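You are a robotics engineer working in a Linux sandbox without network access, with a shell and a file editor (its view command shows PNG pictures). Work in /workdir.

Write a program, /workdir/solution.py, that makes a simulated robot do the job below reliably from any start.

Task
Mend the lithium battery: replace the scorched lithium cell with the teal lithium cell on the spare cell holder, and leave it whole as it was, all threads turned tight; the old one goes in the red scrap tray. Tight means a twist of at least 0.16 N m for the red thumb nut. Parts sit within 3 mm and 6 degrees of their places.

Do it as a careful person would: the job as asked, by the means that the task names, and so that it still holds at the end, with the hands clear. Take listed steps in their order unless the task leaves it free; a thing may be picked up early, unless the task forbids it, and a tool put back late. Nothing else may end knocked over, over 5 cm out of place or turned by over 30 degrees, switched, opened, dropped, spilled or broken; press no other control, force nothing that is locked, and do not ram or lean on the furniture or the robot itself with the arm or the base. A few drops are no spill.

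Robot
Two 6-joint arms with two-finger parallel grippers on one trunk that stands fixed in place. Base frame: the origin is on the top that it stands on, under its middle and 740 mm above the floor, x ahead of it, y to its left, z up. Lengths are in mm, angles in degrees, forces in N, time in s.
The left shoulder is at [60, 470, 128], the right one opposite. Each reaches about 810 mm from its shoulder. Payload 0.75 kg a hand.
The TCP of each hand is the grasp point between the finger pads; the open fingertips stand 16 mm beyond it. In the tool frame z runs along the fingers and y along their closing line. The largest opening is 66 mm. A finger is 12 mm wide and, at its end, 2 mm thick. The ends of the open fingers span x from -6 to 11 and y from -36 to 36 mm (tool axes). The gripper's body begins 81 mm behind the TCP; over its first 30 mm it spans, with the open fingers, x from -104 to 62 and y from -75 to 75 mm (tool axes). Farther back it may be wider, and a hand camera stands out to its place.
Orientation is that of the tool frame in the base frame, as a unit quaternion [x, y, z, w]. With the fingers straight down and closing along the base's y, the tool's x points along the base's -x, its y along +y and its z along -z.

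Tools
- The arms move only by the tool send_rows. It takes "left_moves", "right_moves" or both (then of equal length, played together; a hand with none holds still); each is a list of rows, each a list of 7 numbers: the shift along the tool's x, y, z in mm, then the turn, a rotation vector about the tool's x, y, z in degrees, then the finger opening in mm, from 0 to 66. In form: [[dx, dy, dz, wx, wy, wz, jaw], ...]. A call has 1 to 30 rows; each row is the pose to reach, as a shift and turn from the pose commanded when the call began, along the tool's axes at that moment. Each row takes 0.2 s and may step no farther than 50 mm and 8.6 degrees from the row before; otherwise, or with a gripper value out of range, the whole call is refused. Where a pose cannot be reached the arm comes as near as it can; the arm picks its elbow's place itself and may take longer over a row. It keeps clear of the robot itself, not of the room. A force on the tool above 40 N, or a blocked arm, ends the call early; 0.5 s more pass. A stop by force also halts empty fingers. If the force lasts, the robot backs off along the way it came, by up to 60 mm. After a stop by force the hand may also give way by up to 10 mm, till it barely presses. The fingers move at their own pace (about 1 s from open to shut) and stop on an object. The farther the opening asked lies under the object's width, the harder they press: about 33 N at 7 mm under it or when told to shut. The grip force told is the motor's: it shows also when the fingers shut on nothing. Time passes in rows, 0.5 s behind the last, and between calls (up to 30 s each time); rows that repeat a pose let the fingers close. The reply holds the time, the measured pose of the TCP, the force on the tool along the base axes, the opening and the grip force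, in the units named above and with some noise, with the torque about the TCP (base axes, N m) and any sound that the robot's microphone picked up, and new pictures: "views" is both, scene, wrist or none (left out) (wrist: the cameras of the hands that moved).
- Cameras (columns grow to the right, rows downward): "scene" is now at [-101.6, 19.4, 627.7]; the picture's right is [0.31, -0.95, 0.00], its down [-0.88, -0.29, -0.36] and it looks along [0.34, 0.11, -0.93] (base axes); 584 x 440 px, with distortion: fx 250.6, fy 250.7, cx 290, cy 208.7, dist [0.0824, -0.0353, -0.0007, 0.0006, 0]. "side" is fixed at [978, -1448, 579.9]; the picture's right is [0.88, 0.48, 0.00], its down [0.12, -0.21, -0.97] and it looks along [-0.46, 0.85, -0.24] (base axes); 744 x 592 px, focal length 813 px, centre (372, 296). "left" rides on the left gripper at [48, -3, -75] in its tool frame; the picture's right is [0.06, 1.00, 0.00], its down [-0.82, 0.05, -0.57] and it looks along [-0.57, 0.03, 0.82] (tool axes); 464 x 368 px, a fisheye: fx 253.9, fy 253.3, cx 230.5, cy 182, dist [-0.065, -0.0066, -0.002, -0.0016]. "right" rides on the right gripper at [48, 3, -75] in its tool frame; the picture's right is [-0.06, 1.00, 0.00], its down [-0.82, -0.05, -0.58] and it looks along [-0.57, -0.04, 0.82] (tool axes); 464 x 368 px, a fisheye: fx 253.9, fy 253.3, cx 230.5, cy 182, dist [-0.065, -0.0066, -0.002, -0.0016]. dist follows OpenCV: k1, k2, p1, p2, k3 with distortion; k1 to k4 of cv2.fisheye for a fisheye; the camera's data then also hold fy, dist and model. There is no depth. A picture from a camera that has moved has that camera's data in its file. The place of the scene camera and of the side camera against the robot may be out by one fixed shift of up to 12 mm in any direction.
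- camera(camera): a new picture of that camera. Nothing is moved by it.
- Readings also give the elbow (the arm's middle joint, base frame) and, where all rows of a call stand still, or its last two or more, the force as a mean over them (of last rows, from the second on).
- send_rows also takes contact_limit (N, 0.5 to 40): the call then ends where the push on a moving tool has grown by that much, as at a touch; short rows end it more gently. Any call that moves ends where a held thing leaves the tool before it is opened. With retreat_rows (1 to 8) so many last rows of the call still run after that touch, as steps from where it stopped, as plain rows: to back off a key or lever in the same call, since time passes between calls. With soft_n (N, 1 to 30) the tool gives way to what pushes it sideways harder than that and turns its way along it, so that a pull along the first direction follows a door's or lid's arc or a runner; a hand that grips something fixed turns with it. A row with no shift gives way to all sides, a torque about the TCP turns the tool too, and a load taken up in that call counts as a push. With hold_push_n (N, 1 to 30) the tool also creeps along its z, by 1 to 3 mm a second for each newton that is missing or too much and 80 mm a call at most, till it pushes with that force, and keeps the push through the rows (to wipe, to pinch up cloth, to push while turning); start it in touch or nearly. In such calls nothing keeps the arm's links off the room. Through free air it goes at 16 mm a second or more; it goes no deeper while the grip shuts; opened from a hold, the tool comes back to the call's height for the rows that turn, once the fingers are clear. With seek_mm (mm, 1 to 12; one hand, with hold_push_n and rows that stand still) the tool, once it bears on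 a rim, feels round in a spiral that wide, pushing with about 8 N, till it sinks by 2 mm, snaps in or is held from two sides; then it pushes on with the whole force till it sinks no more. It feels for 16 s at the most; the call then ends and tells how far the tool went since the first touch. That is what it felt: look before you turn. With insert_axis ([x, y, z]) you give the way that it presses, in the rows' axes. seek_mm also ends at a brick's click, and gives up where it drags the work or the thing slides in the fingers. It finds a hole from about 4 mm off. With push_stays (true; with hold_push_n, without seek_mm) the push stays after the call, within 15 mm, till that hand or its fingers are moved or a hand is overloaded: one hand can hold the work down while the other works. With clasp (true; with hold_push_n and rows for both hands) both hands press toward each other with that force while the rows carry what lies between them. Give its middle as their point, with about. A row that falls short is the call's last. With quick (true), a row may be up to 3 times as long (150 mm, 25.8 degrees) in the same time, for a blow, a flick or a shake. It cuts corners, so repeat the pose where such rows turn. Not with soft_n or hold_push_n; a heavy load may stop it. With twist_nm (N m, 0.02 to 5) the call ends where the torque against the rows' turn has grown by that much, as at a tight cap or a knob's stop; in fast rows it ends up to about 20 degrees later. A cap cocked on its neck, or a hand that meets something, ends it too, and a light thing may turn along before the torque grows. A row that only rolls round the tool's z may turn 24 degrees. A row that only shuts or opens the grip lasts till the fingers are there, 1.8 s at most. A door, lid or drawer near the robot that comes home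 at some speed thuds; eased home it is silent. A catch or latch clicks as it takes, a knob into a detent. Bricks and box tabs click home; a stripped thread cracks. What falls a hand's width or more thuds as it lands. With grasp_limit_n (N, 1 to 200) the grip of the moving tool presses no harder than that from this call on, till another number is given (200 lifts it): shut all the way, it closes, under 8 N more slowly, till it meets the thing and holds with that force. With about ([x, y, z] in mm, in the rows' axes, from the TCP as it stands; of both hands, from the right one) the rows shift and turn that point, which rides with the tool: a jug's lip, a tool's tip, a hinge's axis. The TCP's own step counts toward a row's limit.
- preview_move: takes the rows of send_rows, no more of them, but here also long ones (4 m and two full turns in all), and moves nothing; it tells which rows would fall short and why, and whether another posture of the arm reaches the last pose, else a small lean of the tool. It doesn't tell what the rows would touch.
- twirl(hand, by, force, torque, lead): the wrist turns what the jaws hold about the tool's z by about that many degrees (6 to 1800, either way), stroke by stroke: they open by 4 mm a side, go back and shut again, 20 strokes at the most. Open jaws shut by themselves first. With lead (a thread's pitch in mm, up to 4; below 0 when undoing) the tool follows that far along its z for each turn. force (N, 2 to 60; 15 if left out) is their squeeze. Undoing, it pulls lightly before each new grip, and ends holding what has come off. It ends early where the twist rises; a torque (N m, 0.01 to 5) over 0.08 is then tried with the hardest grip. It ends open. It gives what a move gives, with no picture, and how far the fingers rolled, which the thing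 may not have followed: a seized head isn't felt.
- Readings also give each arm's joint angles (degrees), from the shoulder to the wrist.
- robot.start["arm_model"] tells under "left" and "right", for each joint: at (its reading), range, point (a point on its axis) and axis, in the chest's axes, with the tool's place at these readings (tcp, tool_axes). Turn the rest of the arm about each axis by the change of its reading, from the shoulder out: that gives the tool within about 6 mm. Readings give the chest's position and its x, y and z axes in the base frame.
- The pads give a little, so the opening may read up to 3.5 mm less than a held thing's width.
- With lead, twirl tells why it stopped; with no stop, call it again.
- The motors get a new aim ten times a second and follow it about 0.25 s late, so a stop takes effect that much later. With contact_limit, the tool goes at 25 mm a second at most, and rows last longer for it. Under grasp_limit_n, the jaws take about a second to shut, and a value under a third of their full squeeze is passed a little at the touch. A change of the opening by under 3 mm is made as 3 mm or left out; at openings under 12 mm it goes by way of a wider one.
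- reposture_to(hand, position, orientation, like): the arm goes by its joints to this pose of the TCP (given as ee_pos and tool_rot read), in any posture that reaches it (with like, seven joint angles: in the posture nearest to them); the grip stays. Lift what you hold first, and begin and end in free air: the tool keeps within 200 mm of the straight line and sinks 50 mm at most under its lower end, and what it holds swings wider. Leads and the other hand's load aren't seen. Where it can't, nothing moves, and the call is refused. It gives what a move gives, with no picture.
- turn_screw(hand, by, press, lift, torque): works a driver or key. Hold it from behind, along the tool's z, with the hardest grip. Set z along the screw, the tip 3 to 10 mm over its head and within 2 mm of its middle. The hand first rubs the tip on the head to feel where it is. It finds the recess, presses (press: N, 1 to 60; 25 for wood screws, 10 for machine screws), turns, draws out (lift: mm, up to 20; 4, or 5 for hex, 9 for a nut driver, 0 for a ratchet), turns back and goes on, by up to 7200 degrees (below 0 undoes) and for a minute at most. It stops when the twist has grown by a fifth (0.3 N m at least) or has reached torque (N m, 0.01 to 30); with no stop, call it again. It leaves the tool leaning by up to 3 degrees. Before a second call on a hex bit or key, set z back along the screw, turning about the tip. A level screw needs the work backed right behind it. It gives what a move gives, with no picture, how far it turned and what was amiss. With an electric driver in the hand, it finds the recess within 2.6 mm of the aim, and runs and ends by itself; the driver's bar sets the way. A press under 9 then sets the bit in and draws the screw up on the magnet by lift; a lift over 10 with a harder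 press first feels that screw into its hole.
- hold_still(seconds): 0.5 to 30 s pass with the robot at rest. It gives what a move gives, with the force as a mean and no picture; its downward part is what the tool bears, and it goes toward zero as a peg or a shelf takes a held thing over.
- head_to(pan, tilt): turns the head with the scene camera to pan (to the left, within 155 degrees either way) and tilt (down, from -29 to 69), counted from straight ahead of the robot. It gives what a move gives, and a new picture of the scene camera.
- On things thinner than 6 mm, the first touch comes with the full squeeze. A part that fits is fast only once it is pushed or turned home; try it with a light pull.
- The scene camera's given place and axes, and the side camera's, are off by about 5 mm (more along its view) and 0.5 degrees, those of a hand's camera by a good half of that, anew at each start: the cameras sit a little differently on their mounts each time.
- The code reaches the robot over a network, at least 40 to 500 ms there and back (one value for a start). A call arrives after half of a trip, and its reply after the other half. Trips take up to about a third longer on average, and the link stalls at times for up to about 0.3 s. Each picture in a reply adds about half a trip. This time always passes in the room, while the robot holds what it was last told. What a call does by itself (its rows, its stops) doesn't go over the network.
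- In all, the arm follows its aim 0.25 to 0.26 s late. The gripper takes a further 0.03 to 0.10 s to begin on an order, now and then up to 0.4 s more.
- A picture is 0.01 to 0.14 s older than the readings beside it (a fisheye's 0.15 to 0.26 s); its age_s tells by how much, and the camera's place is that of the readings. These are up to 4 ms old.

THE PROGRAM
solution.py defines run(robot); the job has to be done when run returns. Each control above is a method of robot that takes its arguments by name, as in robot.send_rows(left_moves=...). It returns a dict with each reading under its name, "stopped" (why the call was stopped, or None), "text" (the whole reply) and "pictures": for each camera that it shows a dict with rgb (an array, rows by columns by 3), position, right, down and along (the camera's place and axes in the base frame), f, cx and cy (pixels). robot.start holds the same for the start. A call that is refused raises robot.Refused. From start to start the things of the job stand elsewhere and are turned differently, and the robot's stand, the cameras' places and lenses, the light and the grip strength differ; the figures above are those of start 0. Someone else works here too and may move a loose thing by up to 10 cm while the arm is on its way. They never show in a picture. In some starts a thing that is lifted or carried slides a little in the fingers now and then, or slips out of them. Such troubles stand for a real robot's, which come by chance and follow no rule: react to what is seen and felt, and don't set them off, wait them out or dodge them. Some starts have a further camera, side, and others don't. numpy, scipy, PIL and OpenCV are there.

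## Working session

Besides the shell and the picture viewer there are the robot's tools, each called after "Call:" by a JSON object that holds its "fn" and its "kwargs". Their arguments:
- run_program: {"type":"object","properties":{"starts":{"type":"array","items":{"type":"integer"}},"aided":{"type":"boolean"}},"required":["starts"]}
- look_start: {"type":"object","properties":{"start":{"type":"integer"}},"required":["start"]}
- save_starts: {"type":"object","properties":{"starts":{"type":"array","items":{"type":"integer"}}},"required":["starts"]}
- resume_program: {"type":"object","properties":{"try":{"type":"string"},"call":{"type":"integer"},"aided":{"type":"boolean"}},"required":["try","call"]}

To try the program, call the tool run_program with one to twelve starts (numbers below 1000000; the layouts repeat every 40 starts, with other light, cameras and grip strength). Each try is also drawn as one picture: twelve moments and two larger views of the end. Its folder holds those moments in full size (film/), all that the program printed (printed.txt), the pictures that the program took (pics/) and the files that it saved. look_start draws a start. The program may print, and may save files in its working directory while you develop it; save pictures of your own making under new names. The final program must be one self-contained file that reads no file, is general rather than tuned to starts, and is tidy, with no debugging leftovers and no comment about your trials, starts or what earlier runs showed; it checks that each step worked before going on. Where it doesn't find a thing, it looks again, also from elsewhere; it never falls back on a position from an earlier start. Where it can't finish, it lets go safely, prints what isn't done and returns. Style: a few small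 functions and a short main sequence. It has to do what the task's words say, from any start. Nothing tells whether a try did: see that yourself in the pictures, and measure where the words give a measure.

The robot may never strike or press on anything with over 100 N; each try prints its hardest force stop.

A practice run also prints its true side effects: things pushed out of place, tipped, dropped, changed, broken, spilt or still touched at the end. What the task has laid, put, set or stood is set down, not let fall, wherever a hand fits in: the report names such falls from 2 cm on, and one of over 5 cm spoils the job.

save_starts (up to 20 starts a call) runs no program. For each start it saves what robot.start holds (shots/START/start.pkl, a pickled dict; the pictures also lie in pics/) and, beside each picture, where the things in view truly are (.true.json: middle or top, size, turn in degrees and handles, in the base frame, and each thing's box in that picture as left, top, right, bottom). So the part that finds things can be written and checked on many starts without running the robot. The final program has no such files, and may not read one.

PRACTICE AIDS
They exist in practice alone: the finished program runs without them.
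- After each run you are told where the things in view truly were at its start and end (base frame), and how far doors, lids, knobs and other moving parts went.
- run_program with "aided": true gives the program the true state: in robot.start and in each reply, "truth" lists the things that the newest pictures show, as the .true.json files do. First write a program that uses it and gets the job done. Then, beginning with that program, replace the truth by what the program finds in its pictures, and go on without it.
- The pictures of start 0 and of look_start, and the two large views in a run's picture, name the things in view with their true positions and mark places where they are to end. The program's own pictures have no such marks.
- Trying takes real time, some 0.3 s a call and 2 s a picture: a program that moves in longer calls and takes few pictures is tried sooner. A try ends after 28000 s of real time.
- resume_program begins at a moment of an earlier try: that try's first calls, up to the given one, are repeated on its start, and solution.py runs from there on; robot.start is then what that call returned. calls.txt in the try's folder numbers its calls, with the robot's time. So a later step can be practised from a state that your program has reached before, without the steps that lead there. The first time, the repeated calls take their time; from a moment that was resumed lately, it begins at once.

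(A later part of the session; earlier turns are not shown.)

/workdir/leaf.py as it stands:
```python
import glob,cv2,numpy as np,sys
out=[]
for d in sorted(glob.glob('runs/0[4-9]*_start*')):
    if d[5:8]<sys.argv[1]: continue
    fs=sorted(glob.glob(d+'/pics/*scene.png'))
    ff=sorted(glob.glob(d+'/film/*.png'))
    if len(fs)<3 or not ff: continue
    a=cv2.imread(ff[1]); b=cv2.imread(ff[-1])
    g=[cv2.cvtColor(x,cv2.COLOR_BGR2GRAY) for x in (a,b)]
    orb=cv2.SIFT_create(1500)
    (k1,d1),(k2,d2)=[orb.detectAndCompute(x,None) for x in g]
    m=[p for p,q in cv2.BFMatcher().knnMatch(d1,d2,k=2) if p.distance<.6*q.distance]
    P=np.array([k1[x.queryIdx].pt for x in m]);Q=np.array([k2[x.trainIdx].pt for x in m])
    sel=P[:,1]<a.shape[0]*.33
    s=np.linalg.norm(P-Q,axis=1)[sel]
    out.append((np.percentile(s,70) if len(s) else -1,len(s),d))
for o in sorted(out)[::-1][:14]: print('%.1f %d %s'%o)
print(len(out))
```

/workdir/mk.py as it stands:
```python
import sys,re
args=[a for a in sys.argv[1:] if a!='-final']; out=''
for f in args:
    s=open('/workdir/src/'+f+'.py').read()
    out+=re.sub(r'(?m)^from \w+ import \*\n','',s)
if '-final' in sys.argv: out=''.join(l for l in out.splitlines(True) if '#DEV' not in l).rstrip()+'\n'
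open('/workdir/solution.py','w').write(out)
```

Call:
{"fn": "run_program", "kwargs": {"starts": [1140,1180,1145,1147,1155,1158,1175,1177,1183,1189,1192,1222]}}

```text
start 1140: the program ran to its end; ended at 1450 s after 530 calls; force stops 0; side effects: none; picture: runs/070_start1140/film.png
truly, at the start (base frame, mm): battery base middle [144.0, -8.0, 52.0], turned -117.0 degrees; teal lithium cell middle [158.0, 20.0, 41.0], turned -117.0 degrees; teal lithium cell middle [149.0, 1.0, 41.0], turned -117.0 degrees; teal lithium cell middle [224.0, -352.0, 9.0], turned 21.0 degrees; teal lithium cell middle [130.0, -36.0, 41.0], turned -117.0 degrees; grey battery hood middle [144.0, -8.0, 78.0], turned -117.0 degrees; red thumb nut middle [171.0, 46.0, 102.0], turned -117.0 degrees; red thumb nut middle [117.0, -62.0, 102.0], turned -117.0 degrees; scorched lithium cell middle [140.0, -17.0, 41.0], turned -117.0 degrees; red scrap tray top [200.0, 179.0, 4.0], turned -76.0 degrees; battery leaflet middle [361.0, -172.0, 133.0], turned -86.0 degrees; red scrap tray middle [200.0, 179.0, 14.0], turned -76.0 degrees; yellow polishing cloth middle [373.0, 310.0, 18.0], its own corners [[447.0, 290.0, 1.0], [462.0, 374.0, 7.0], [289.0, 288.0, 1.0], [364.0, 185.0, 1.0]], 29% lying open; spare cell holder middle [207.0, -279.0, 11.0], turned -94.0 degrees
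truly, at the end (base frame, mm): battery base middle [143.0, -9.0, 52.0], turned -117.0 degrees; teal lithium cell middle [158.0, 20.0, 41.0], turned -117.0 degrees; teal lithium cell middle [148.0, 1.0, 41.0], turned -117.0 degrees; teal lithium cell middle [139.0, -18.0, 41.0], turned -113.0 degrees; teal lithium cell middle [129.0, -37.0, 41.0], turned -117.0 degrees; grey battery hood middle [144.0, -9.0, 78.0], turned -117.0 degrees; red thumb nut middle [171.0, 45.0, 102.0], turned -171.0 degrees; red thumb nut middle [116.0, -62.0, 102.0], turned 92.0 degrees; scorched lithium cell middle [201.0, 187.0, 13.0], turned 60.0 degrees; red scrap tray top [200.0, 179.0, 4.0], turned -76.0 degrees; spare cell holder middle [207.0, -279.0, 11.0], turned -94.0 degrees; battery leaflet middle [361.0, -172.0, 133.0], turned -86.0 degrees; yellow polishing cloth middle [373.0, 310.0, 18.0], its own corners [[447.0, 290.0, 1.0], [462.0, 374.0, 7.0], [289.0, 288.0, 1.0], [364.0, 185.0, 1.0]], 29% lying open; red scrap tray middle [200.0, 179.0, 14.0], turned -76.0 degrees
The battery is mended.

start 1180: the program ran to its end; ended at 1297 s after 586 calls; force stops 0; side effects: none; picture: runs/070_start1180/film.png
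truly, at the start (base frame, mm): battery base middle [144.0, -8.0, 52.0], turned -117.0 degrees; teal lithium cell middle [158.0, 20.0, 41.0], turned -117.0 degrees; teal lithium cell middle [149.0, 1.0, 41.0], turned -117.0 degrees; teal lithium cell middle [224.0, -352.0, 9.0], turned 21.0 degrees; teal lithium cell middle [130.0, -36.0, 41.0], turned -117.0 degrees; grey battery hood middle [144.0, -8.0, 78.0], turned -117.0 degrees; red thumb nut middle [171.0, 46.0, 102.0], turned -117.0 degrees; red thumb nut middle [117.0, -62.0, 102.0], turned -117.0 degrees; scorched lithium cell middle [140.0, -17.0, 41.0], turned -117.0 degrees; red scrap tray top [200.0, 179.0, 4.0], turned -76.0 degrees; battery leaflet middle [360.0, -172.0, 133.0], turned -86.0 degrees; red scrap tray middle [200.0, 179.0, 14.0], turned -76.0 degrees; yellow polishing cloth middle [373.0, 310.0, 18.0], its own corners [[447.0, 290.0, 1.0], [462.0, 374.0, 7.0], [289.0, 287.0, 1.0], [364.0, 184.0, 1.0]], 29% lying open; spare cell holder middle [207.0, -279.0, 11.0], turned -94.0 degrees
truly, at the end (base frame, mm): battery base middle [139.0, -10.0, 52.0], turned -111.0 degrees; teal lithium cell middle [150.0, 20.0, 41.0], turned -111.0 degrees; teal lithium cell middle [142.0, 0.0, 41.0], turned -111.0 degrees; teal lithium cell middle [134.0, -20.0, 41.0], turned 14.0 degrees; teal lithium cell middle [127.0, -39.0, 41.0], turned -111.0 degrees; grey battery hood middle [138.0, -9.0, 78.0], turned -111.0 degrees; red thumb nut middle [160.0, 46.0, 102.0], turned 174.0 degrees; red thumb nut middle [117.0, -66.0, 102.0], turned -140.0 degrees; scorched lithium cell middle [200.0, 181.0, 13.0], turned 59.0 degrees; red scrap tray top [200.0, 179.0, 4.0], turned -76.0 degrees; spare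 cell holder middle [207.0, -279.0, 11.0], turned -94.0 degrees; battery leaflet middle [360.0, -172.0, 133.0], turned -86.0 degrees; yellow polishing cloth middle [373.0, 310.0, 18.0], its own corners [[447.0, 290.0, 1.0], [462.0, 374.0, 7.0], [289.0, 287.0, 1.0], [364.0, 184.0, 1.0]], 29% lying open; red scrap tray middle [200.0, 179.0, 14.0], turned -76.0 degrees
Trouble: the right hand does not get to [ 114. -170.   19.]
The battery is mended.

start 1145: the program ran to its end; ended at 1207 s after 500 calls; force stops 0; side effects: none; picture: runs/070_start1145/film.png
truly, at the start (base frame, mm): battery base middle [192.0, -96.0, 52.0], turned -41.0 degrees; teal lithium cell middle [168.0, -76.0, 41.0], turned -41.0 degrees; teal lithium cell middle [184.0, -90.0, 41.0], turned -41.0 degrees; teal lithium cell middle [206.0, -249.0, 37.0], turned -85.0 degrees; teal lithium cell middle [216.0, -117.0, 41.0], turned -41.0 degrees; grey battery hood middle [192.0, -96.0, 78.0], turned -41.0 degrees; red thumb nut middle [147.0, -57.0, 102.0], turned -41.0 degrees; red thumb nut middle [237.0, -136.0, 102.0], turned -41.0 degrees; scorched lithium cell middle [200.0, -103.0, 41.0], turned -41.0 degrees; red scrap tray top [224.0, 193.0, 4.0], turned -84.0 degrees; battery leaflet middle [419.0, -77.0, 133.0], turned -87.0 degrees; red scrap tray middle [224.0, 193.0, 14.0], turned -84.0 degrees; spare cell holder middle [206.0, -249.0, 11.0], turned -85.0 degrees; yellow polishing cloth middle [373.0, 310.0, 18.0], its own corners [[447.0, 290.0, 1.0], [462.0, 374.0, 7.0], [289.0, 288.0, 1.0], [364.0, 185.0, 1.0]], 29% lying open
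truly, at the end (base frame, mm): battery base middle [185.0, -102.0, 52.0], turned -43.0 degrees; teal lithium cell middle [162.0, -81.0, 41.0], turned -43.0 degrees; teal lithium cell middle [177.0, -95.0, 41.0], turned -43.0 degrees; teal lithium cell middle [192.0, -109.0, 41.0], turned -8.0 degrees; teal lithium cell middle [208.0, -123.0, 41.0], turned -43.0 degrees; orange cell spacer middle [185.0, -102.0, 70.0], turned -43.0 degrees; blue contact board middle [185.0, -102.0, 82.0], turned -43.0 degrees; grey battery hood middle [185.0, -101.0, 78.0], turned -43.0 degrees; red thumb nut middle [141.0, -61.0, 102.0], turned -122.0 degrees; red thumb nut middle [229.0, -143.0, 102.0], turned 127.0 degrees; scorched lithium cell middle [223.0, 195.0, 13.0], turned -8.0 degrees; red scrap tray top [224.0, 194.0, 4.0], turned -84.0 degrees; spare cell holder middle [207.0, -249.0, 11.0], turned -85.0 degrees; yellow polishing cloth middle [373.0, 310.0, 18.0], its own corners [[447.0, 290.0, 1.0], [462.0, 374.0, 7.0], [289.0, 288.0, 1.0], [364.0, 185.0, 1.0]], 29% lying open; red scrap tray middle [224.0, 194.0, 14.0], turned -84.0 degrees; battery leaflet middle [419.0, -77.0, 133.0], turned -87.0 degrees
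The battery is mended.

start 1147: the program ran to its end; ended at 1170 s after 498 calls; force stops 0; side effects: none; picture: runs/070_start1147/film.png
truly, at the start (base frame, mm): battery base middle [159.0, 13.0, 52.0], turned -118.0 degrees; teal lithium cell middle [174.0, 41.0, 41.0], turned -118.0 degrees; teal lithium cell middle [164.0, 22.0, 41.0], turned -118.0 degrees; teal lithium cell middle [202.0, -209.0, 37.0], turned -94.0 degrees; teal lithium cell middle [144.0, -15.0, 41.0], turned -118.0 degrees; grey battery hood middle [159.0, 13.0, 78.0], turned -118.0 degrees; red thumb nut middle [187.0, 66.0, 102.0], turned -118.0 degrees; red thumb nut middle [131.0, -40.0, 102.0], turned -118.0 degrees; scorched lithium cell middle [154.0, 4.0, 41.0], turned -118.0 degrees; red scrap tray top [195.0, 320.0, 4.0], turned -89.0 degrees; battery leaflet middle [357.0, -77.0, 133.0], turned -92.0 degrees; yellow polishing cloth middle [373.0, 410.0, 18.0], its own corners [[447.0, 390.0, 1.0], [462.0, 474.0, 7.0], [289.0, 387.0, 1.0], [364.0, 284.0, 1.0]], 29% lying open; spare cell holder middle [202.0, -209.0, 11.0], turned -94.0 degrees; red scrap tray middle [195.0, 320.0, 14.0], turned -89.0 degrees
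truly, at the end (base frame, mm): battery base middle [156.0, 13.0, 52.0], turned -115.0 degrees; teal lithium cell middle [169.0, 42.0, 41.0], turned -115.0 degrees; teal lithium cell middle [160.0, 23.0, 41.0], turned -115.0 degrees; teal lithium cell middle [151.0, 4.0, 41.0], turned 162.0 degrees; teal lithium cell middle [143.0, -15.0, 41.0], turned -115.0 degrees; grey battery hood middle [156.0, 14.0, 78.0], turned -115.0 degrees; red thumb nut middle [181.0, 68.0, 102.0], turned -160.0 degrees; red thumb nut middle [131.0, -41.0, 102.0], turned -52.0 degrees; scorched lithium cell middle [184.0, 317.0, 13.0], turned 46.0 degrees; red scrap tray top [195.0, 320.0, 4.0], turned -89.0 degrees; red scrap tray middle [195.0, 320.0, 14.0], turned -89.0 degrees; yellow polishing cloth middle [373.0, 410.0, 18.0], its own corners [[447.0, 390.0, 1.0], [462.0, 474.0, 7.0], [289.0, 387.0, 1.0], [364.0, 284.0, 1.0]], 29% lying open; spare cell holder middle [202.0, -209.0, 11.0], turned -94.0 degrees; battery leaflet middle [357.0, -77.0, 133.0], turned -92.0 degrees
The battery is mended.

start 1155: the program ran to its end; ended at 1154 s after 509 calls; force stops 0; side effects: none; picture: runs/070_start1155/film.png
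truly, at the start (base frame, mm): battery base middle [255.0, -25.0, 52.0], turned -92.0 degrees; teal lithium cell middle [256.0, 6.0, 41.0], turned -92.0 degrees; teal lithium cell middle [256.0, -15.0, 41.0], turned -92.0 degrees; teal lithium cell middle [283.0, -173.0, 33.0], turned -148.0 degrees; teal lithium cell middle [254.0, -57.0, 41.0], turned -92.0 degrees; grey battery hood middle [255.0, -25.0, 78.0], turned -92.0 degrees; red thumb nut middle [257.0, 35.0, 102.0], turned -92.0 degrees; red thumb nut middle [254.0, -85.0, 102.0], turned -92.0 degrees; scorched lithium cell middle [255.0, -36.0, 41.0], turned -92.0 degrees; red scrap tray top [276.0, 221.0, 4.0], turned -87.0 degrees; battery leaflet middle [469.0, -114.0, 133.0], turned -99.0 degrees; red scrap tray middle [276.0, 221.0, 14.0], turned -87.0 degrees; spare cell holder middle [254.0, -244.0, 11.0], turned -121.0 degrees; yellow polishing cloth middle [423.0, 360.0, 18.0], its own corners [[497.0, 340.0, 1.0], [512.0, 424.0, 7.0], [339.0, 338.0, 1.0], [414.0, 235.0, 1.0]], 29% lying open
truly, at the end (base frame, mm): battery base middle [262.0, -24.0, 52.0], turned -92.0 degrees; teal lithium cell middle [263.0, 7.0, 41.0], turned -91.0 degrees; teal lithium cell middle [262.0, -14.0, 41.0], turned -92.0 degrees; teal lithium cell middle [262.0, -35.0, 41.0], turned -147.0 degrees; teal lithium cell middle [261.0, -56.0, 41.0], turned -92.0 degrees; grey battery hood middle [262.0, -24.0, 78.0], turned -92.0 degrees; red thumb nut middle [263.0, 36.0, 102.0], turned -134.0 degrees; red thumb nut middle [260.0, -84.0, 102.0], turned -137.0 degrees; scorched lithium cell middle [277.0, 225.0, 13.0], turned 19.0 degrees; red scrap tray top [276.0, 221.0, 4.0], turned -87.0 degrees; spare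 cell holder middle [254.0, -244.0, 11.0], turned -121.0 degrees; red scrap tray middle [276.0, 221.0, 14.0], turned -87.0 degrees; yellow polishing cloth middle [423.0, 360.0, 18.0], its own corners [[497.0, 340.0, 1.0], [512.0, 424.0, 7.0], [339.0, 338.0, 1.0], [414.0, 235.0, 1.0]], 29% lying open; battery leaflet middle [469.0, -114.0, 133.0], turned -99.0 degrees
Trouble: the hood is not where it was
The battery is mended.

start 1158: the program ran to its end; ended at 1087 s after 461 calls; force stops 0; side effects: none; picture: runs/070_start1158/film.png
truly, at the start (base frame, mm): battery base middle [142.0, -76.0, 52.0], turned -105.0 degrees; teal lithium cell middle [150.0, -46.0, 41.0], turned -105.0 degrees; teal lithium cell middle [144.0, -66.0, 41.0], turned -105.0 degrees; teal lithium cell middle [269.0, -265.0, 33.0], turned 154.0 degrees; teal lithium cell middle [133.0, -107.0, 41.0], turned -105.0 degrees; grey battery hood middle [142.0, -76.0, 78.0], turned -105.0 degrees; red thumb nut middle [158.0, -18.0, 102.0], turned -105.0 degrees; red thumb nut middle [126.0, -134.0, 102.0], turned -105.0 degrees; scorched lithium cell middle [139.0, -86.0, 41.0], turned -105.0 degrees; red scrap tray top [242.0, 250.0, 4.0], turned -85.0 degrees; battery leaflet middle [416.0, -32.0, 133.0], turned -91.0 degrees; spare cell holder middle [256.0, -216.0, 11.0], turned -101.0 degrees; red scrap tray middle [242.0, 250.0, 14.0], turned -85.0 degrees; yellow polishing cloth middle [423.0, 360.0, 18.0], its own corners [[497.0, 340.0, 1.0], [512.0, 424.0, 7.0], [339.0, 338.0, 1.0], [414.0, 235.0, 1.0]], 29% lying open
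truly, at the end (base frame, mm): battery base middle [139.0, -85.0, 52.0], turned -107.0 degrees; teal lithium cell middle [148.0, -55.0, 41.0], turned -107.0 degrees; teal lithium cell middle [142.0, -75.0, 41.0], turned -107.0 degrees; teal lithium cell middle [136.0, -95.0, 41.0], turned 24.0 degrees; teal lithium cell middle [129.0, -115.0, 41.0], turned -107.0 degrees; orange cell spacer middle [139.0, -85.0, 70.0], turned -107.0 degrees; blue contact board middle [139.0, -85.0, 82.0], turned -107.0 degrees; grey battery hood middle [139.0, -85.0, 78.0], turned -107.0 degrees; red thumb nut middle [157.0, -28.0, 102.0], turned 47.0 degrees; red thumb nut middle [121.0, -142.0, 102.0], turned -172.0 degrees; scorched lithium cell middle [260.0, 249.0, 13.0], turned -7.0 degrees; red scrap tray top [242.0, 250.0, 4.0], turned -85.0 degrees; red scrap tray middle [242.0, 250.0, 14.0], turned -85.0 degrees; spare cell holder middle [256.0, -216.0, 11.0], turned -101.0 degrees; yellow polishing cloth middle [423.0, 360.0, 18.0], its own corners [[497.0, 340.0, 1.0], [512.0, 424.0, 7.0], [339.0, 338.0, 1.0], [414.0, 235.0, 1.0]], 29% lying open
The battery is mended.

start 1175: the program ran to its end; ended at 1158 s after 498 calls; force stops 0; side effects: none; picture: runs/070_start1175/film.png
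truly, at the start (base frame, mm): battery base middle [170.0, 43.0, 52.0], turned -111.0 degrees; teal lithium cell middle [182.0, 72.0, 41.0], turned -111.0 degrees; teal lithium cell middle [174.0, 53.0, 41.0], turned -111.0 degrees; teal lithium cell middle [221.0, -124.0, 33.0], turned -146.0 degrees; teal lithium cell middle [159.0, 13.0, 41.0], turned -111.0 degrees; grey battery hood middle [170.0, 43.0, 78.0], turned -111.0 degrees; red thumb nut middle [192.0, 99.0, 102.0], turned -111.0 degrees; red thumb nut middle [149.0, -13.0, 102.0], turned -111.0 degrees; scorched lithium cell middle [167.0, 33.0, 41.0], turned -111.0 degrees; red scrap tray top [193.0, 309.0, 4.0], turned -90.0 degrees; yellow polishing cloth middle [373.0, 410.0, 18.0], its own corners [[447.0, 390.0, 1.0], [462.0, 474.0, 7.0], [289.0, 387.0, 1.0], [364.0, 284.0, 1.0]], 29% lying open; red scrap tray middle [193.0, 309.0, 14.0], turned -90.0 degrees; spare cell holder middle [203.0, -192.0, 11.0], turned -95.0 degrees; battery leaflet middle [380.0, 45.0, 133.0], turned -94.0 degrees
truly, at the end (base frame, mm): battery base middle [169.0, 46.0, 52.0], turned -110.0 degrees; teal lithium cell middle [180.0, 75.0, 41.0], turned -110.0 degrees; teal lithium cell middle [173.0, 56.0, 41.0], turned -110.0 degrees; teal lithium cell middle [165.0, 36.0, 41.0], turned 104.0 degrees; teal lithium cell middle [158.0, 16.0, 41.0], turned -110.0 degrees; grey battery hood middle [169.0, 47.0, 78.0], turned -110.0 degrees; red thumb nut middle [190.0, 102.0, 102.0], turned 164.0 degrees; red thumb nut middle [148.0, -10.0, 102.0], turned -138.0 degrees; scorched lithium cell middle [196.0, 311.0, 13.0], turned -15.0 degrees; red scrap tray top [193.0, 309.0, 4.0], turned -90.0 degrees;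 red scrap tray middle [193.0, 309.0, 14.0], turned -90.0 degrees; yellow polishing cloth middle [373.0, 410.0, 18.0], its own corners [[447.0, 390.0, 1.0], [462.0, 474.0, 7.0], [289.0, 387.0, 1.0], [364.0, 284.0, 1.0]], 29% lying open; spare cell holder middle [203.0, -192.0, 11.0], turned -95.0 degrees; battery leaflet middle [380.0, 45.0, 133.0], turned -94.0 degrees
Trouble: the hood is not where it was
The battery is mended.

start 1177: the program ran to its end; ended at 1279 s after 569 calls; force stops 0; side effects: none; picture: runs/070_start1177/film.png
truly, at the start (base frame, mm): battery base middle [194.0, -17.0, 52.0], turned -111.0 degrees; teal lithium cell middle [205.0, 12.0, 41.0], turned -111.0 degrees; teal lithium cell middle [197.0, -7.0, 41.0], turned -111.0 degrees; teal lithium cell middle [165.0, -270.0, 9.0], turned -71.0 degrees; teal lithium cell middle [182.0, -47.0, 41.0], turned -111.0 degrees; grey battery hood middle [194.0, -17.0, 78.0], turned -111.0 degrees; red thumb nut middle [215.0, 39.0, 102.0], turned -111.0 degrees; red thumb nut middle [172.0, -73.0, 102.0], turned -111.0 degrees; scorched lithium cell middle [190.0, -27.0, 41.0], turned -111.0 degrees; red scrap tray top [194.0, 170.0, 4.0], turned -105.0 degrees; battery leaflet middle [425.0, -171.0, 133.0], turned -88.0 degrees; red scrap tray middle [194.0, 170.0, 14.0], turned -105.0 degrees; yellow polishing cloth middle [373.0, 310.0, 18.0], its own corners [[447.0, 290.0, 1.0], [462.0, 374.0, 7.0], [289.0, 287.0, 1.0], [364.0, 184.0, 1.0]], 29% lying open; spare cell holder middle [232.0, -283.0, 11.0], turned -87.0 degrees
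truly, at the end (base frame, mm): battery base middle [190.0, -9.0, 52.0], turned -114.0 degrees; teal lithium cell middle [203.0, 20.0, 41.0], turned -115.0 degrees; teal lithium cell middle [194.0, 0.0, 41.0], turned -114.0 degrees; teal lithium cell middle [185.0, -19.0, 41.0], turned 42.0 degrees; teal lithium cell middle [177.0, -38.0, 41.0], turned -114.0 degrees; grey battery hood middle [190.0, -9.0, 78.0], turned -114.0 degrees; red thumb nut middle [214.0, 46.0, 102.0], turned -152.0 degrees; red thumb nut middle [165.0, -64.0, 102.0], turned -55.0 degrees; scorched lithium cell middle [189.0, 173.0, 13.0], turned 76.0 degrees; red scrap tray top [194.0, 170.0, 4.0], turned -105.0 degrees; spare cell holder middle [232.0, -283.0, 11.0], turned -87.0 degrees; yellow polishing cloth middle [373.0, 310.0, 18.0], its own corners [[447.0, 290.0, 1.0], [462.0, 374.0, 7.0], [289.0, 287.0, 1.0], [364.0, 184.0, 1.0]], 29% lying open; battery leaflet middle [425.0, -171.0, 133.0], turned -88.0 degrees; red scrap tray middle [194.0, 170.0, 14.0], turned -105.0 degrees
The battery is mended.

start 1183: the program ran to its end; ended at 1252 s after 480 calls; force stops 0; side effects: none; picture: runs/070_start1183/film.png
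truly, at the start (base frame, mm): battery base middle [126.0, 151.0, 52.0], turned 63.0 degrees; teal lithium cell middle [112.0, 123.0, 41.0], turned 63.0 degrees; teal lithium cell middle [121.0, 142.0, 41.0], turned 63.0 degrees; teal lithium cell middle [-40.0, 300.0, 33.0], turned -14.0 degrees; teal lithium cell middle [140.0, 179.0, 41.0], turned 63.0 degrees; grey battery hood middle [126.0, 151.0, 78.0], turned 63.0 degrees; red thumb nut middle [99.0, 98.0, 102.0], turned 63.0 degrees; red thumb nut middle [153.0, 205.0, 102.0], turned 63.0 degrees; scorched lithium cell middle [131.0, 161.0, 41.0], turned 63.0 degrees; red scrap tray top [0.0, -163.0, 4.0], turned 124.0 degrees
truly, at the end (base frame, mm): battery base middle [118.0, 154.0, 52.0], turned 66.0 degrees; teal lithium cell middle [105.0, 125.0, 41.0], turned 65.0 degrees; teal lithium cell middle [114.0, 144.0, 41.0], turned 66.0 degrees; teal lithium cell middle [122.0, 164.0, 41.0], turned -39.0 degrees; teal lithium cell middle [131.0, 182.0, 41.0], turned 66.0 degrees; grey battery hood middle [119.0, 153.0, 78.0], turned 66.0 degrees; red thumb nut middle [93.0, 99.0, 102.0], turned -72.0 degrees; red thumb nut middle [143.0, 208.0, 102.0], turned 0.0 degrees; scorched lithium cell middle [-1.0, -164.0, 13.0], turned -73.0 degrees; red scrap tray top [0.0, -163.0, 4.0], turned 124.0 degrees; spare cell holder middle [-30.0, 236.0, 11.0], turned 103.0 degrees; red scrap tray middle [0.0, -163.0, 14.0], turned 124.0 degrees
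The battery is mended.

start 1189: the program ran to its end; ended at 1118 s after 489 calls; force stops 0; side effects: none; picture: runs/070_start1189/film.png
truly, at the start (base frame, mm): battery base middle [125.0, 47.0, 52.0], turned -111.0 degrees; teal lithium cell middle [137.0, 76.0, 41.0], turned -111.0 degrees; teal lithium cell middle [129.0, 57.0, 41.0], turned -111.0 degrees; teal lithium cell middle [287.0, -243.0, 37.0], turned -109.0 degrees; teal lithium cell middle [114.0, 17.0, 41.0], turned -111.0 degrees; grey battery hood middle [125.0, 47.0, 78.0], turned -111.0 degrees; red thumb nut middle [147.0, 103.0, 102.0], turned -111.0 degrees; red thumb nut middle [104.0, -9.0, 102.0], turned -111.0 degrees; scorched lithium cell middle [122.0, 37.0, 41.0], turned -111.0 degrees; red scrap tray top [242.0, 297.0, 4.0], turned -88.0 degrees; yellow polishing cloth middle [423.0, 360.0, 18.0], its own corners [[497.0, 340.0, 1.0], [512.0, 424.0, 7.0], [339.0, 337.0, 1.0], [414.0, 234.0, 1.0]], 29% lying open; spare cell holder middle [287.0, -243.0, 11.0], turned -109.0 degrees; red scrap tray middle [242.0, 297.0, 14.0], turned -88.0 degrees
truly, at the end (base frame, mm): battery base middle [117.0, 52.0, 52.0], turned -116.0 degrees; teal lithium cell middle [131.0, 80.0, 41.0], turned -116.0 degrees; teal lithium cell middle [122.0, 61.0, 41.0], turned -116.0 degrees; teal lithium cell middle [113.0, 42.0, 41.0], turned -94.0 degrees; teal lithium cell middle [104.0, 23.0, 41.0], turned -116.0 degrees; grey battery hood middle [118.0, 51.0, 78.0], turned -116.0 degrees; red thumb nut middle [144.0, 105.0, 102.0], turned -163.0 degrees; red thumb nut middle [91.0, -2.0, 102.0], turned 157.0 degrees; scorched lithium cell middle [249.0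, 303.0, 13.0], turned 4.0 degrees; red scrap tray top [242.0, 297.0, 4.0], turned -88.0 degrees; red scrap tray middle [242.0, 297.0, 14.0], turned -88.0 degrees; spare cell holder middle [286.0, -244.0, 11.0], turned -109.0 degrees; yellow polishing cloth middle [423.0, 360.0, 18.0], its own corners [[497.0, 340.0, 1.0], [512.0, 424.0, 7.0], [339.0, 337.0, 1.0], [414.0, 234.0, 1.0]], 29% lying open
Trouble: the nut is not where it was
The battery is mended.

start 1192: the program ran to its end; ended at 1177 s after 459 calls; force stops 0; side effects: none; picture: runs/070_start1192/film.png
truly, at the start (base frame, mm): battery base middle [187.0, -12.0, 52.0], turned -113.0 degrees; teal lithium cell middle [199.0, 17.0, 41.0], turned -113.0 degrees; teal lithium cell middle [191.0, -2.0, 41.0], turned -113.0 degrees; teal lithium cell middle [213.0, -193.0, 37.0], turned -79.0 degrees; teal lithium cell middle [174.0, -41.0, 41.0], turned -113.0 degrees; grey battery hood middle [187.0, -12.0, 78.0], turned -113.0 degrees; red thumb nut middle [210.0, 43.0, 102.0], turned -113.0 degrees; red thumb nut middle [163.0, -67.0, 102.0], turned -113.0 degrees; scorched lithium cell middle [183.0, -22.0, 41.0], turned -113.0 degrees; red scrap tray top [201.0, 320.0, 4.0], turned -89.0 degrees; battery leaflet middle [371.0, 13.0, 133.0], turned -89.0 degrees; spare cell holder middle [213.0, -193.0, 11.0], turned -79.0 degrees; yellow polishing cloth middle [373.0, 410.0, 18.0], its own corners [[447.0, 390.0, 1.0], [462.0, 474.0, 7.0], [289.0, 387.0, 1.0], [364.0, 284.0, 1.0]], 29% lying open; red scrap tray middle [201.0, 320.0, 14.0], turned -89.0 degrees
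truly, at the end (base frame, mm): battery base middle [182.0, -14.0, 52.0], turned -107.0 degrees; teal lithium cell middle [191.0, 16.0, 41.0], turned -107.0 degrees; teal lithium cell middle [185.0, -4.0, 41.0], turned -107.0 degrees; teal lithium cell middle [179.0, -24.0, 41.0], turned -95.0 degrees; teal lithium cell middle [172.0, -45.0, 41.0], turned -108.0 degrees; grey battery hood middle [181.0, -15.0, 78.0], turned -108.0 degrees; red thumb nut middle [200.0, 43.0, 102.0], turned -180.0 degrees; red thumb nut middle [164.0, -72.0, 102.0], turned -90.0 degrees; scorched lithium cell middle [197.0, 326.0, 13.0], turned 165.0 degrees; red scrap tray top [201.0, 320.0, 4.0], turned -89.0 degrees; red scrap tray middle [201.0, 320.0, 14.0], turned -89.0 degrees; yellow polishing cloth middle [373.0, 410.0, 18.0], its own corners [[447.0, 390.0, 1.0], [462.0, 474.0, 7.0], [289.0, 387.0, 1.0], [364.0, 284.0, 1.0]], 29% lying open; spare cell holder middle [213.0, -193.0, 11.0], turned -79.0 degrees
The battery is mended.

start 1222: the program ran to its end; ended at 1142 s after 489 calls; force stops 0; side effects: none; picture: runs/070_start1222/film.png
truly, at the start (base frame, mm): battery base middle [262.0, 71.0, 52.0], turned -74.0 degrees; teal lithium cell middle [253.0, 101.0, 41.0], turned -74.0 degrees; teal lithium cell middle [259.0, 81.0, 41.0], turned -74.0 degrees; teal lithium cell middle [271.0, -123.0, 37.0], turned -78.0 degrees; teal lithium cell middle [271.0, 41.0, 41.0], turned -74.0 degrees; grey battery hood middle [262.0, 71.0, 78.0], turned -74.0 degrees; red thumb nut middle [245.0, 129.0, 102.0], turned -74.0 degrees; red thumb nut middle [278.0, 13.0, 102.0], turned -74.0 degrees; scorched lithium cell middle [265.0,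 61.0, 41.0], turned -74.0 degrees; red scrap tray top [273.0, 291.0, 4.0], turned -97.0 degrees; battery leaflet middle [440.0, -16.0, 133.0], turned -91.0 degrees; spare cell holder middle [271.0, -123.0, 11.0], turned -78.0 degrees; yellow polishing cloth middle [423.0, 410.0, 18.0], its own corners [[497.0, 390.0, 1.0], [512.0, 474.0, 7.0], [339.0, 387.0, 1.0], [414.0, 284.0, 1.0]], 29% lying open; red scrap tray middle [273.0, 291.0, 14.0], turned -97.0 degrees
truly, at the end (base frame, mm): battery base middle [262.0, 78.0, 52.0], turned -77.0 degrees; teal lithium cell middle [255.0, 109.0, 41.0], turned -76.0 degrees; teal lithium cell middle [260.0, 89.0, 41.0], turned -77.0 degrees; teal lithium cell middle [264.0, 68.0, 41.0], turned -103.0 degrees; teal lithium cell middle [269.0, 48.0, 41.0], turned -77.0 degrees; grey battery hood middle [263.0, 79.0, 78.0], turned -77.0 degrees; red thumb nut middle [248.0, 137.0, 102.0], turned -120.0 degrees; red thumb nut middle [276.0, 20.0, 102.0], turned 131.0 degrees; scorched lithium cell middle [278.0, 296.0, 13.0], turned -51.0 degrees; red scrap tray top [273.0, 291.0, 4.0], turned -97.0 degrees; red scrap tray middle [273.0, 291.0, 14.0], turned -97.0 degrees; yellow polishing cloth middle [423.0, 410.0, 18.0], its own corners [[497.0, 390.0, 1.0], [512.0, 474.0, 7.0], [339.0, 387.0, 1.0], [414.0, 284.0, 1.0]], 29% lying open; spare cell holder middle [270.0, -124.0, 11.0], turned -78.0 degrees
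The battery is mended.
```

```bash
cd /workdir; python3 mk.py -final geo vis parts scene arm job; python3 -m py_compile solution.py; awk 'length>120' solution.py; python3 lint.py; wc solution.py; grep -n "DEV\|open(\|pickle\|truth" solution.py; cp solution.py old/final_v3.py; python3 leaf.py 070
```

```text
unused attr thing
long calibrate 24
long insert 32
 1335  8678 67676 solution.py
184.0 120 runs/070_start1175
2.0 49 runs/070_start1183
1.8 24 runs/070_start1140
0.9 48 runs/070_start1155
0.5 34 runs/070_start1177
0.5 135 runs/070_start1158
0.4 135 runs/070_start1189
0.4 75 runs/070_start1192
0.4 105 runs/070_start1145
0.4 105 runs/070_start1222
0.4 98 runs/070_start1180
0.3 70 runs/070_start1147
12
```

```bash
cd /workdir; cat leaf.py; ls runs/070_start1175 runs/070_start1175/film; grep -v "^ *$" runs/070_start1175/printed.txt | tail -30 | cut -c1-220
```

```text
import glob,cv2,numpy as np,sys
out=[]
for d in sorted(glob.glob('runs/0[4-9]*_start*')):
    if d[5:8]<sys.argv[1]: continue
    fs=sorted(glob.glob(d+'/pics/*scene.png'))
    ff=sorted(glob.glob(d+'/film/*.png'))
    if len(fs)<3 or not ff: continue
    a=cv2.imread(ff[1]); b=cv2.imread(ff[-1])
    g=[cv2.cvtColor(x,cv2.COLOR_BGR2GRAY) for x in (a,b)]
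    orb=cv2.SIFT_create(1500)
    (k1,d1),(k2,d2)=[orb.detectAndCompute(x,None) for x in g]
    m=[p for p,q in cv2.BFMatcher().knnMatch(d1,d2,k=2) if p.distance<.6*q.distance]
    P=np.array([k1[x.queryIdx].pt for x in m]);Q=np.array([k2[x.trainIdx].pt for x in m])
    sel=P[:,1]<a.shape[0]*.33
    s=np.linalg.norm(P-Q,axis=1)[sel]
    out.append((np.percentile(s,70) if len(s) else -1,len(s),d))
for o in sorted(out)[::-1][:14]: print('%.1f %d %s'%o)
print(len(out))
runs/070_start1175:
calls.txt
debug.txt
film
film.png
log.pkl
pics
printed.txt
solution.py

runs/070_start1175/film:
00_0s.png
01_43s.png
02_86s.png
03_133s.png
04_211s.png
05_320s.png
06_430s.png
07_554s.png
08_681s.png
09_777s.png
10_961s.png
11_1158s.png
Trouble: the hood is not where it was
The battery is mended.
```

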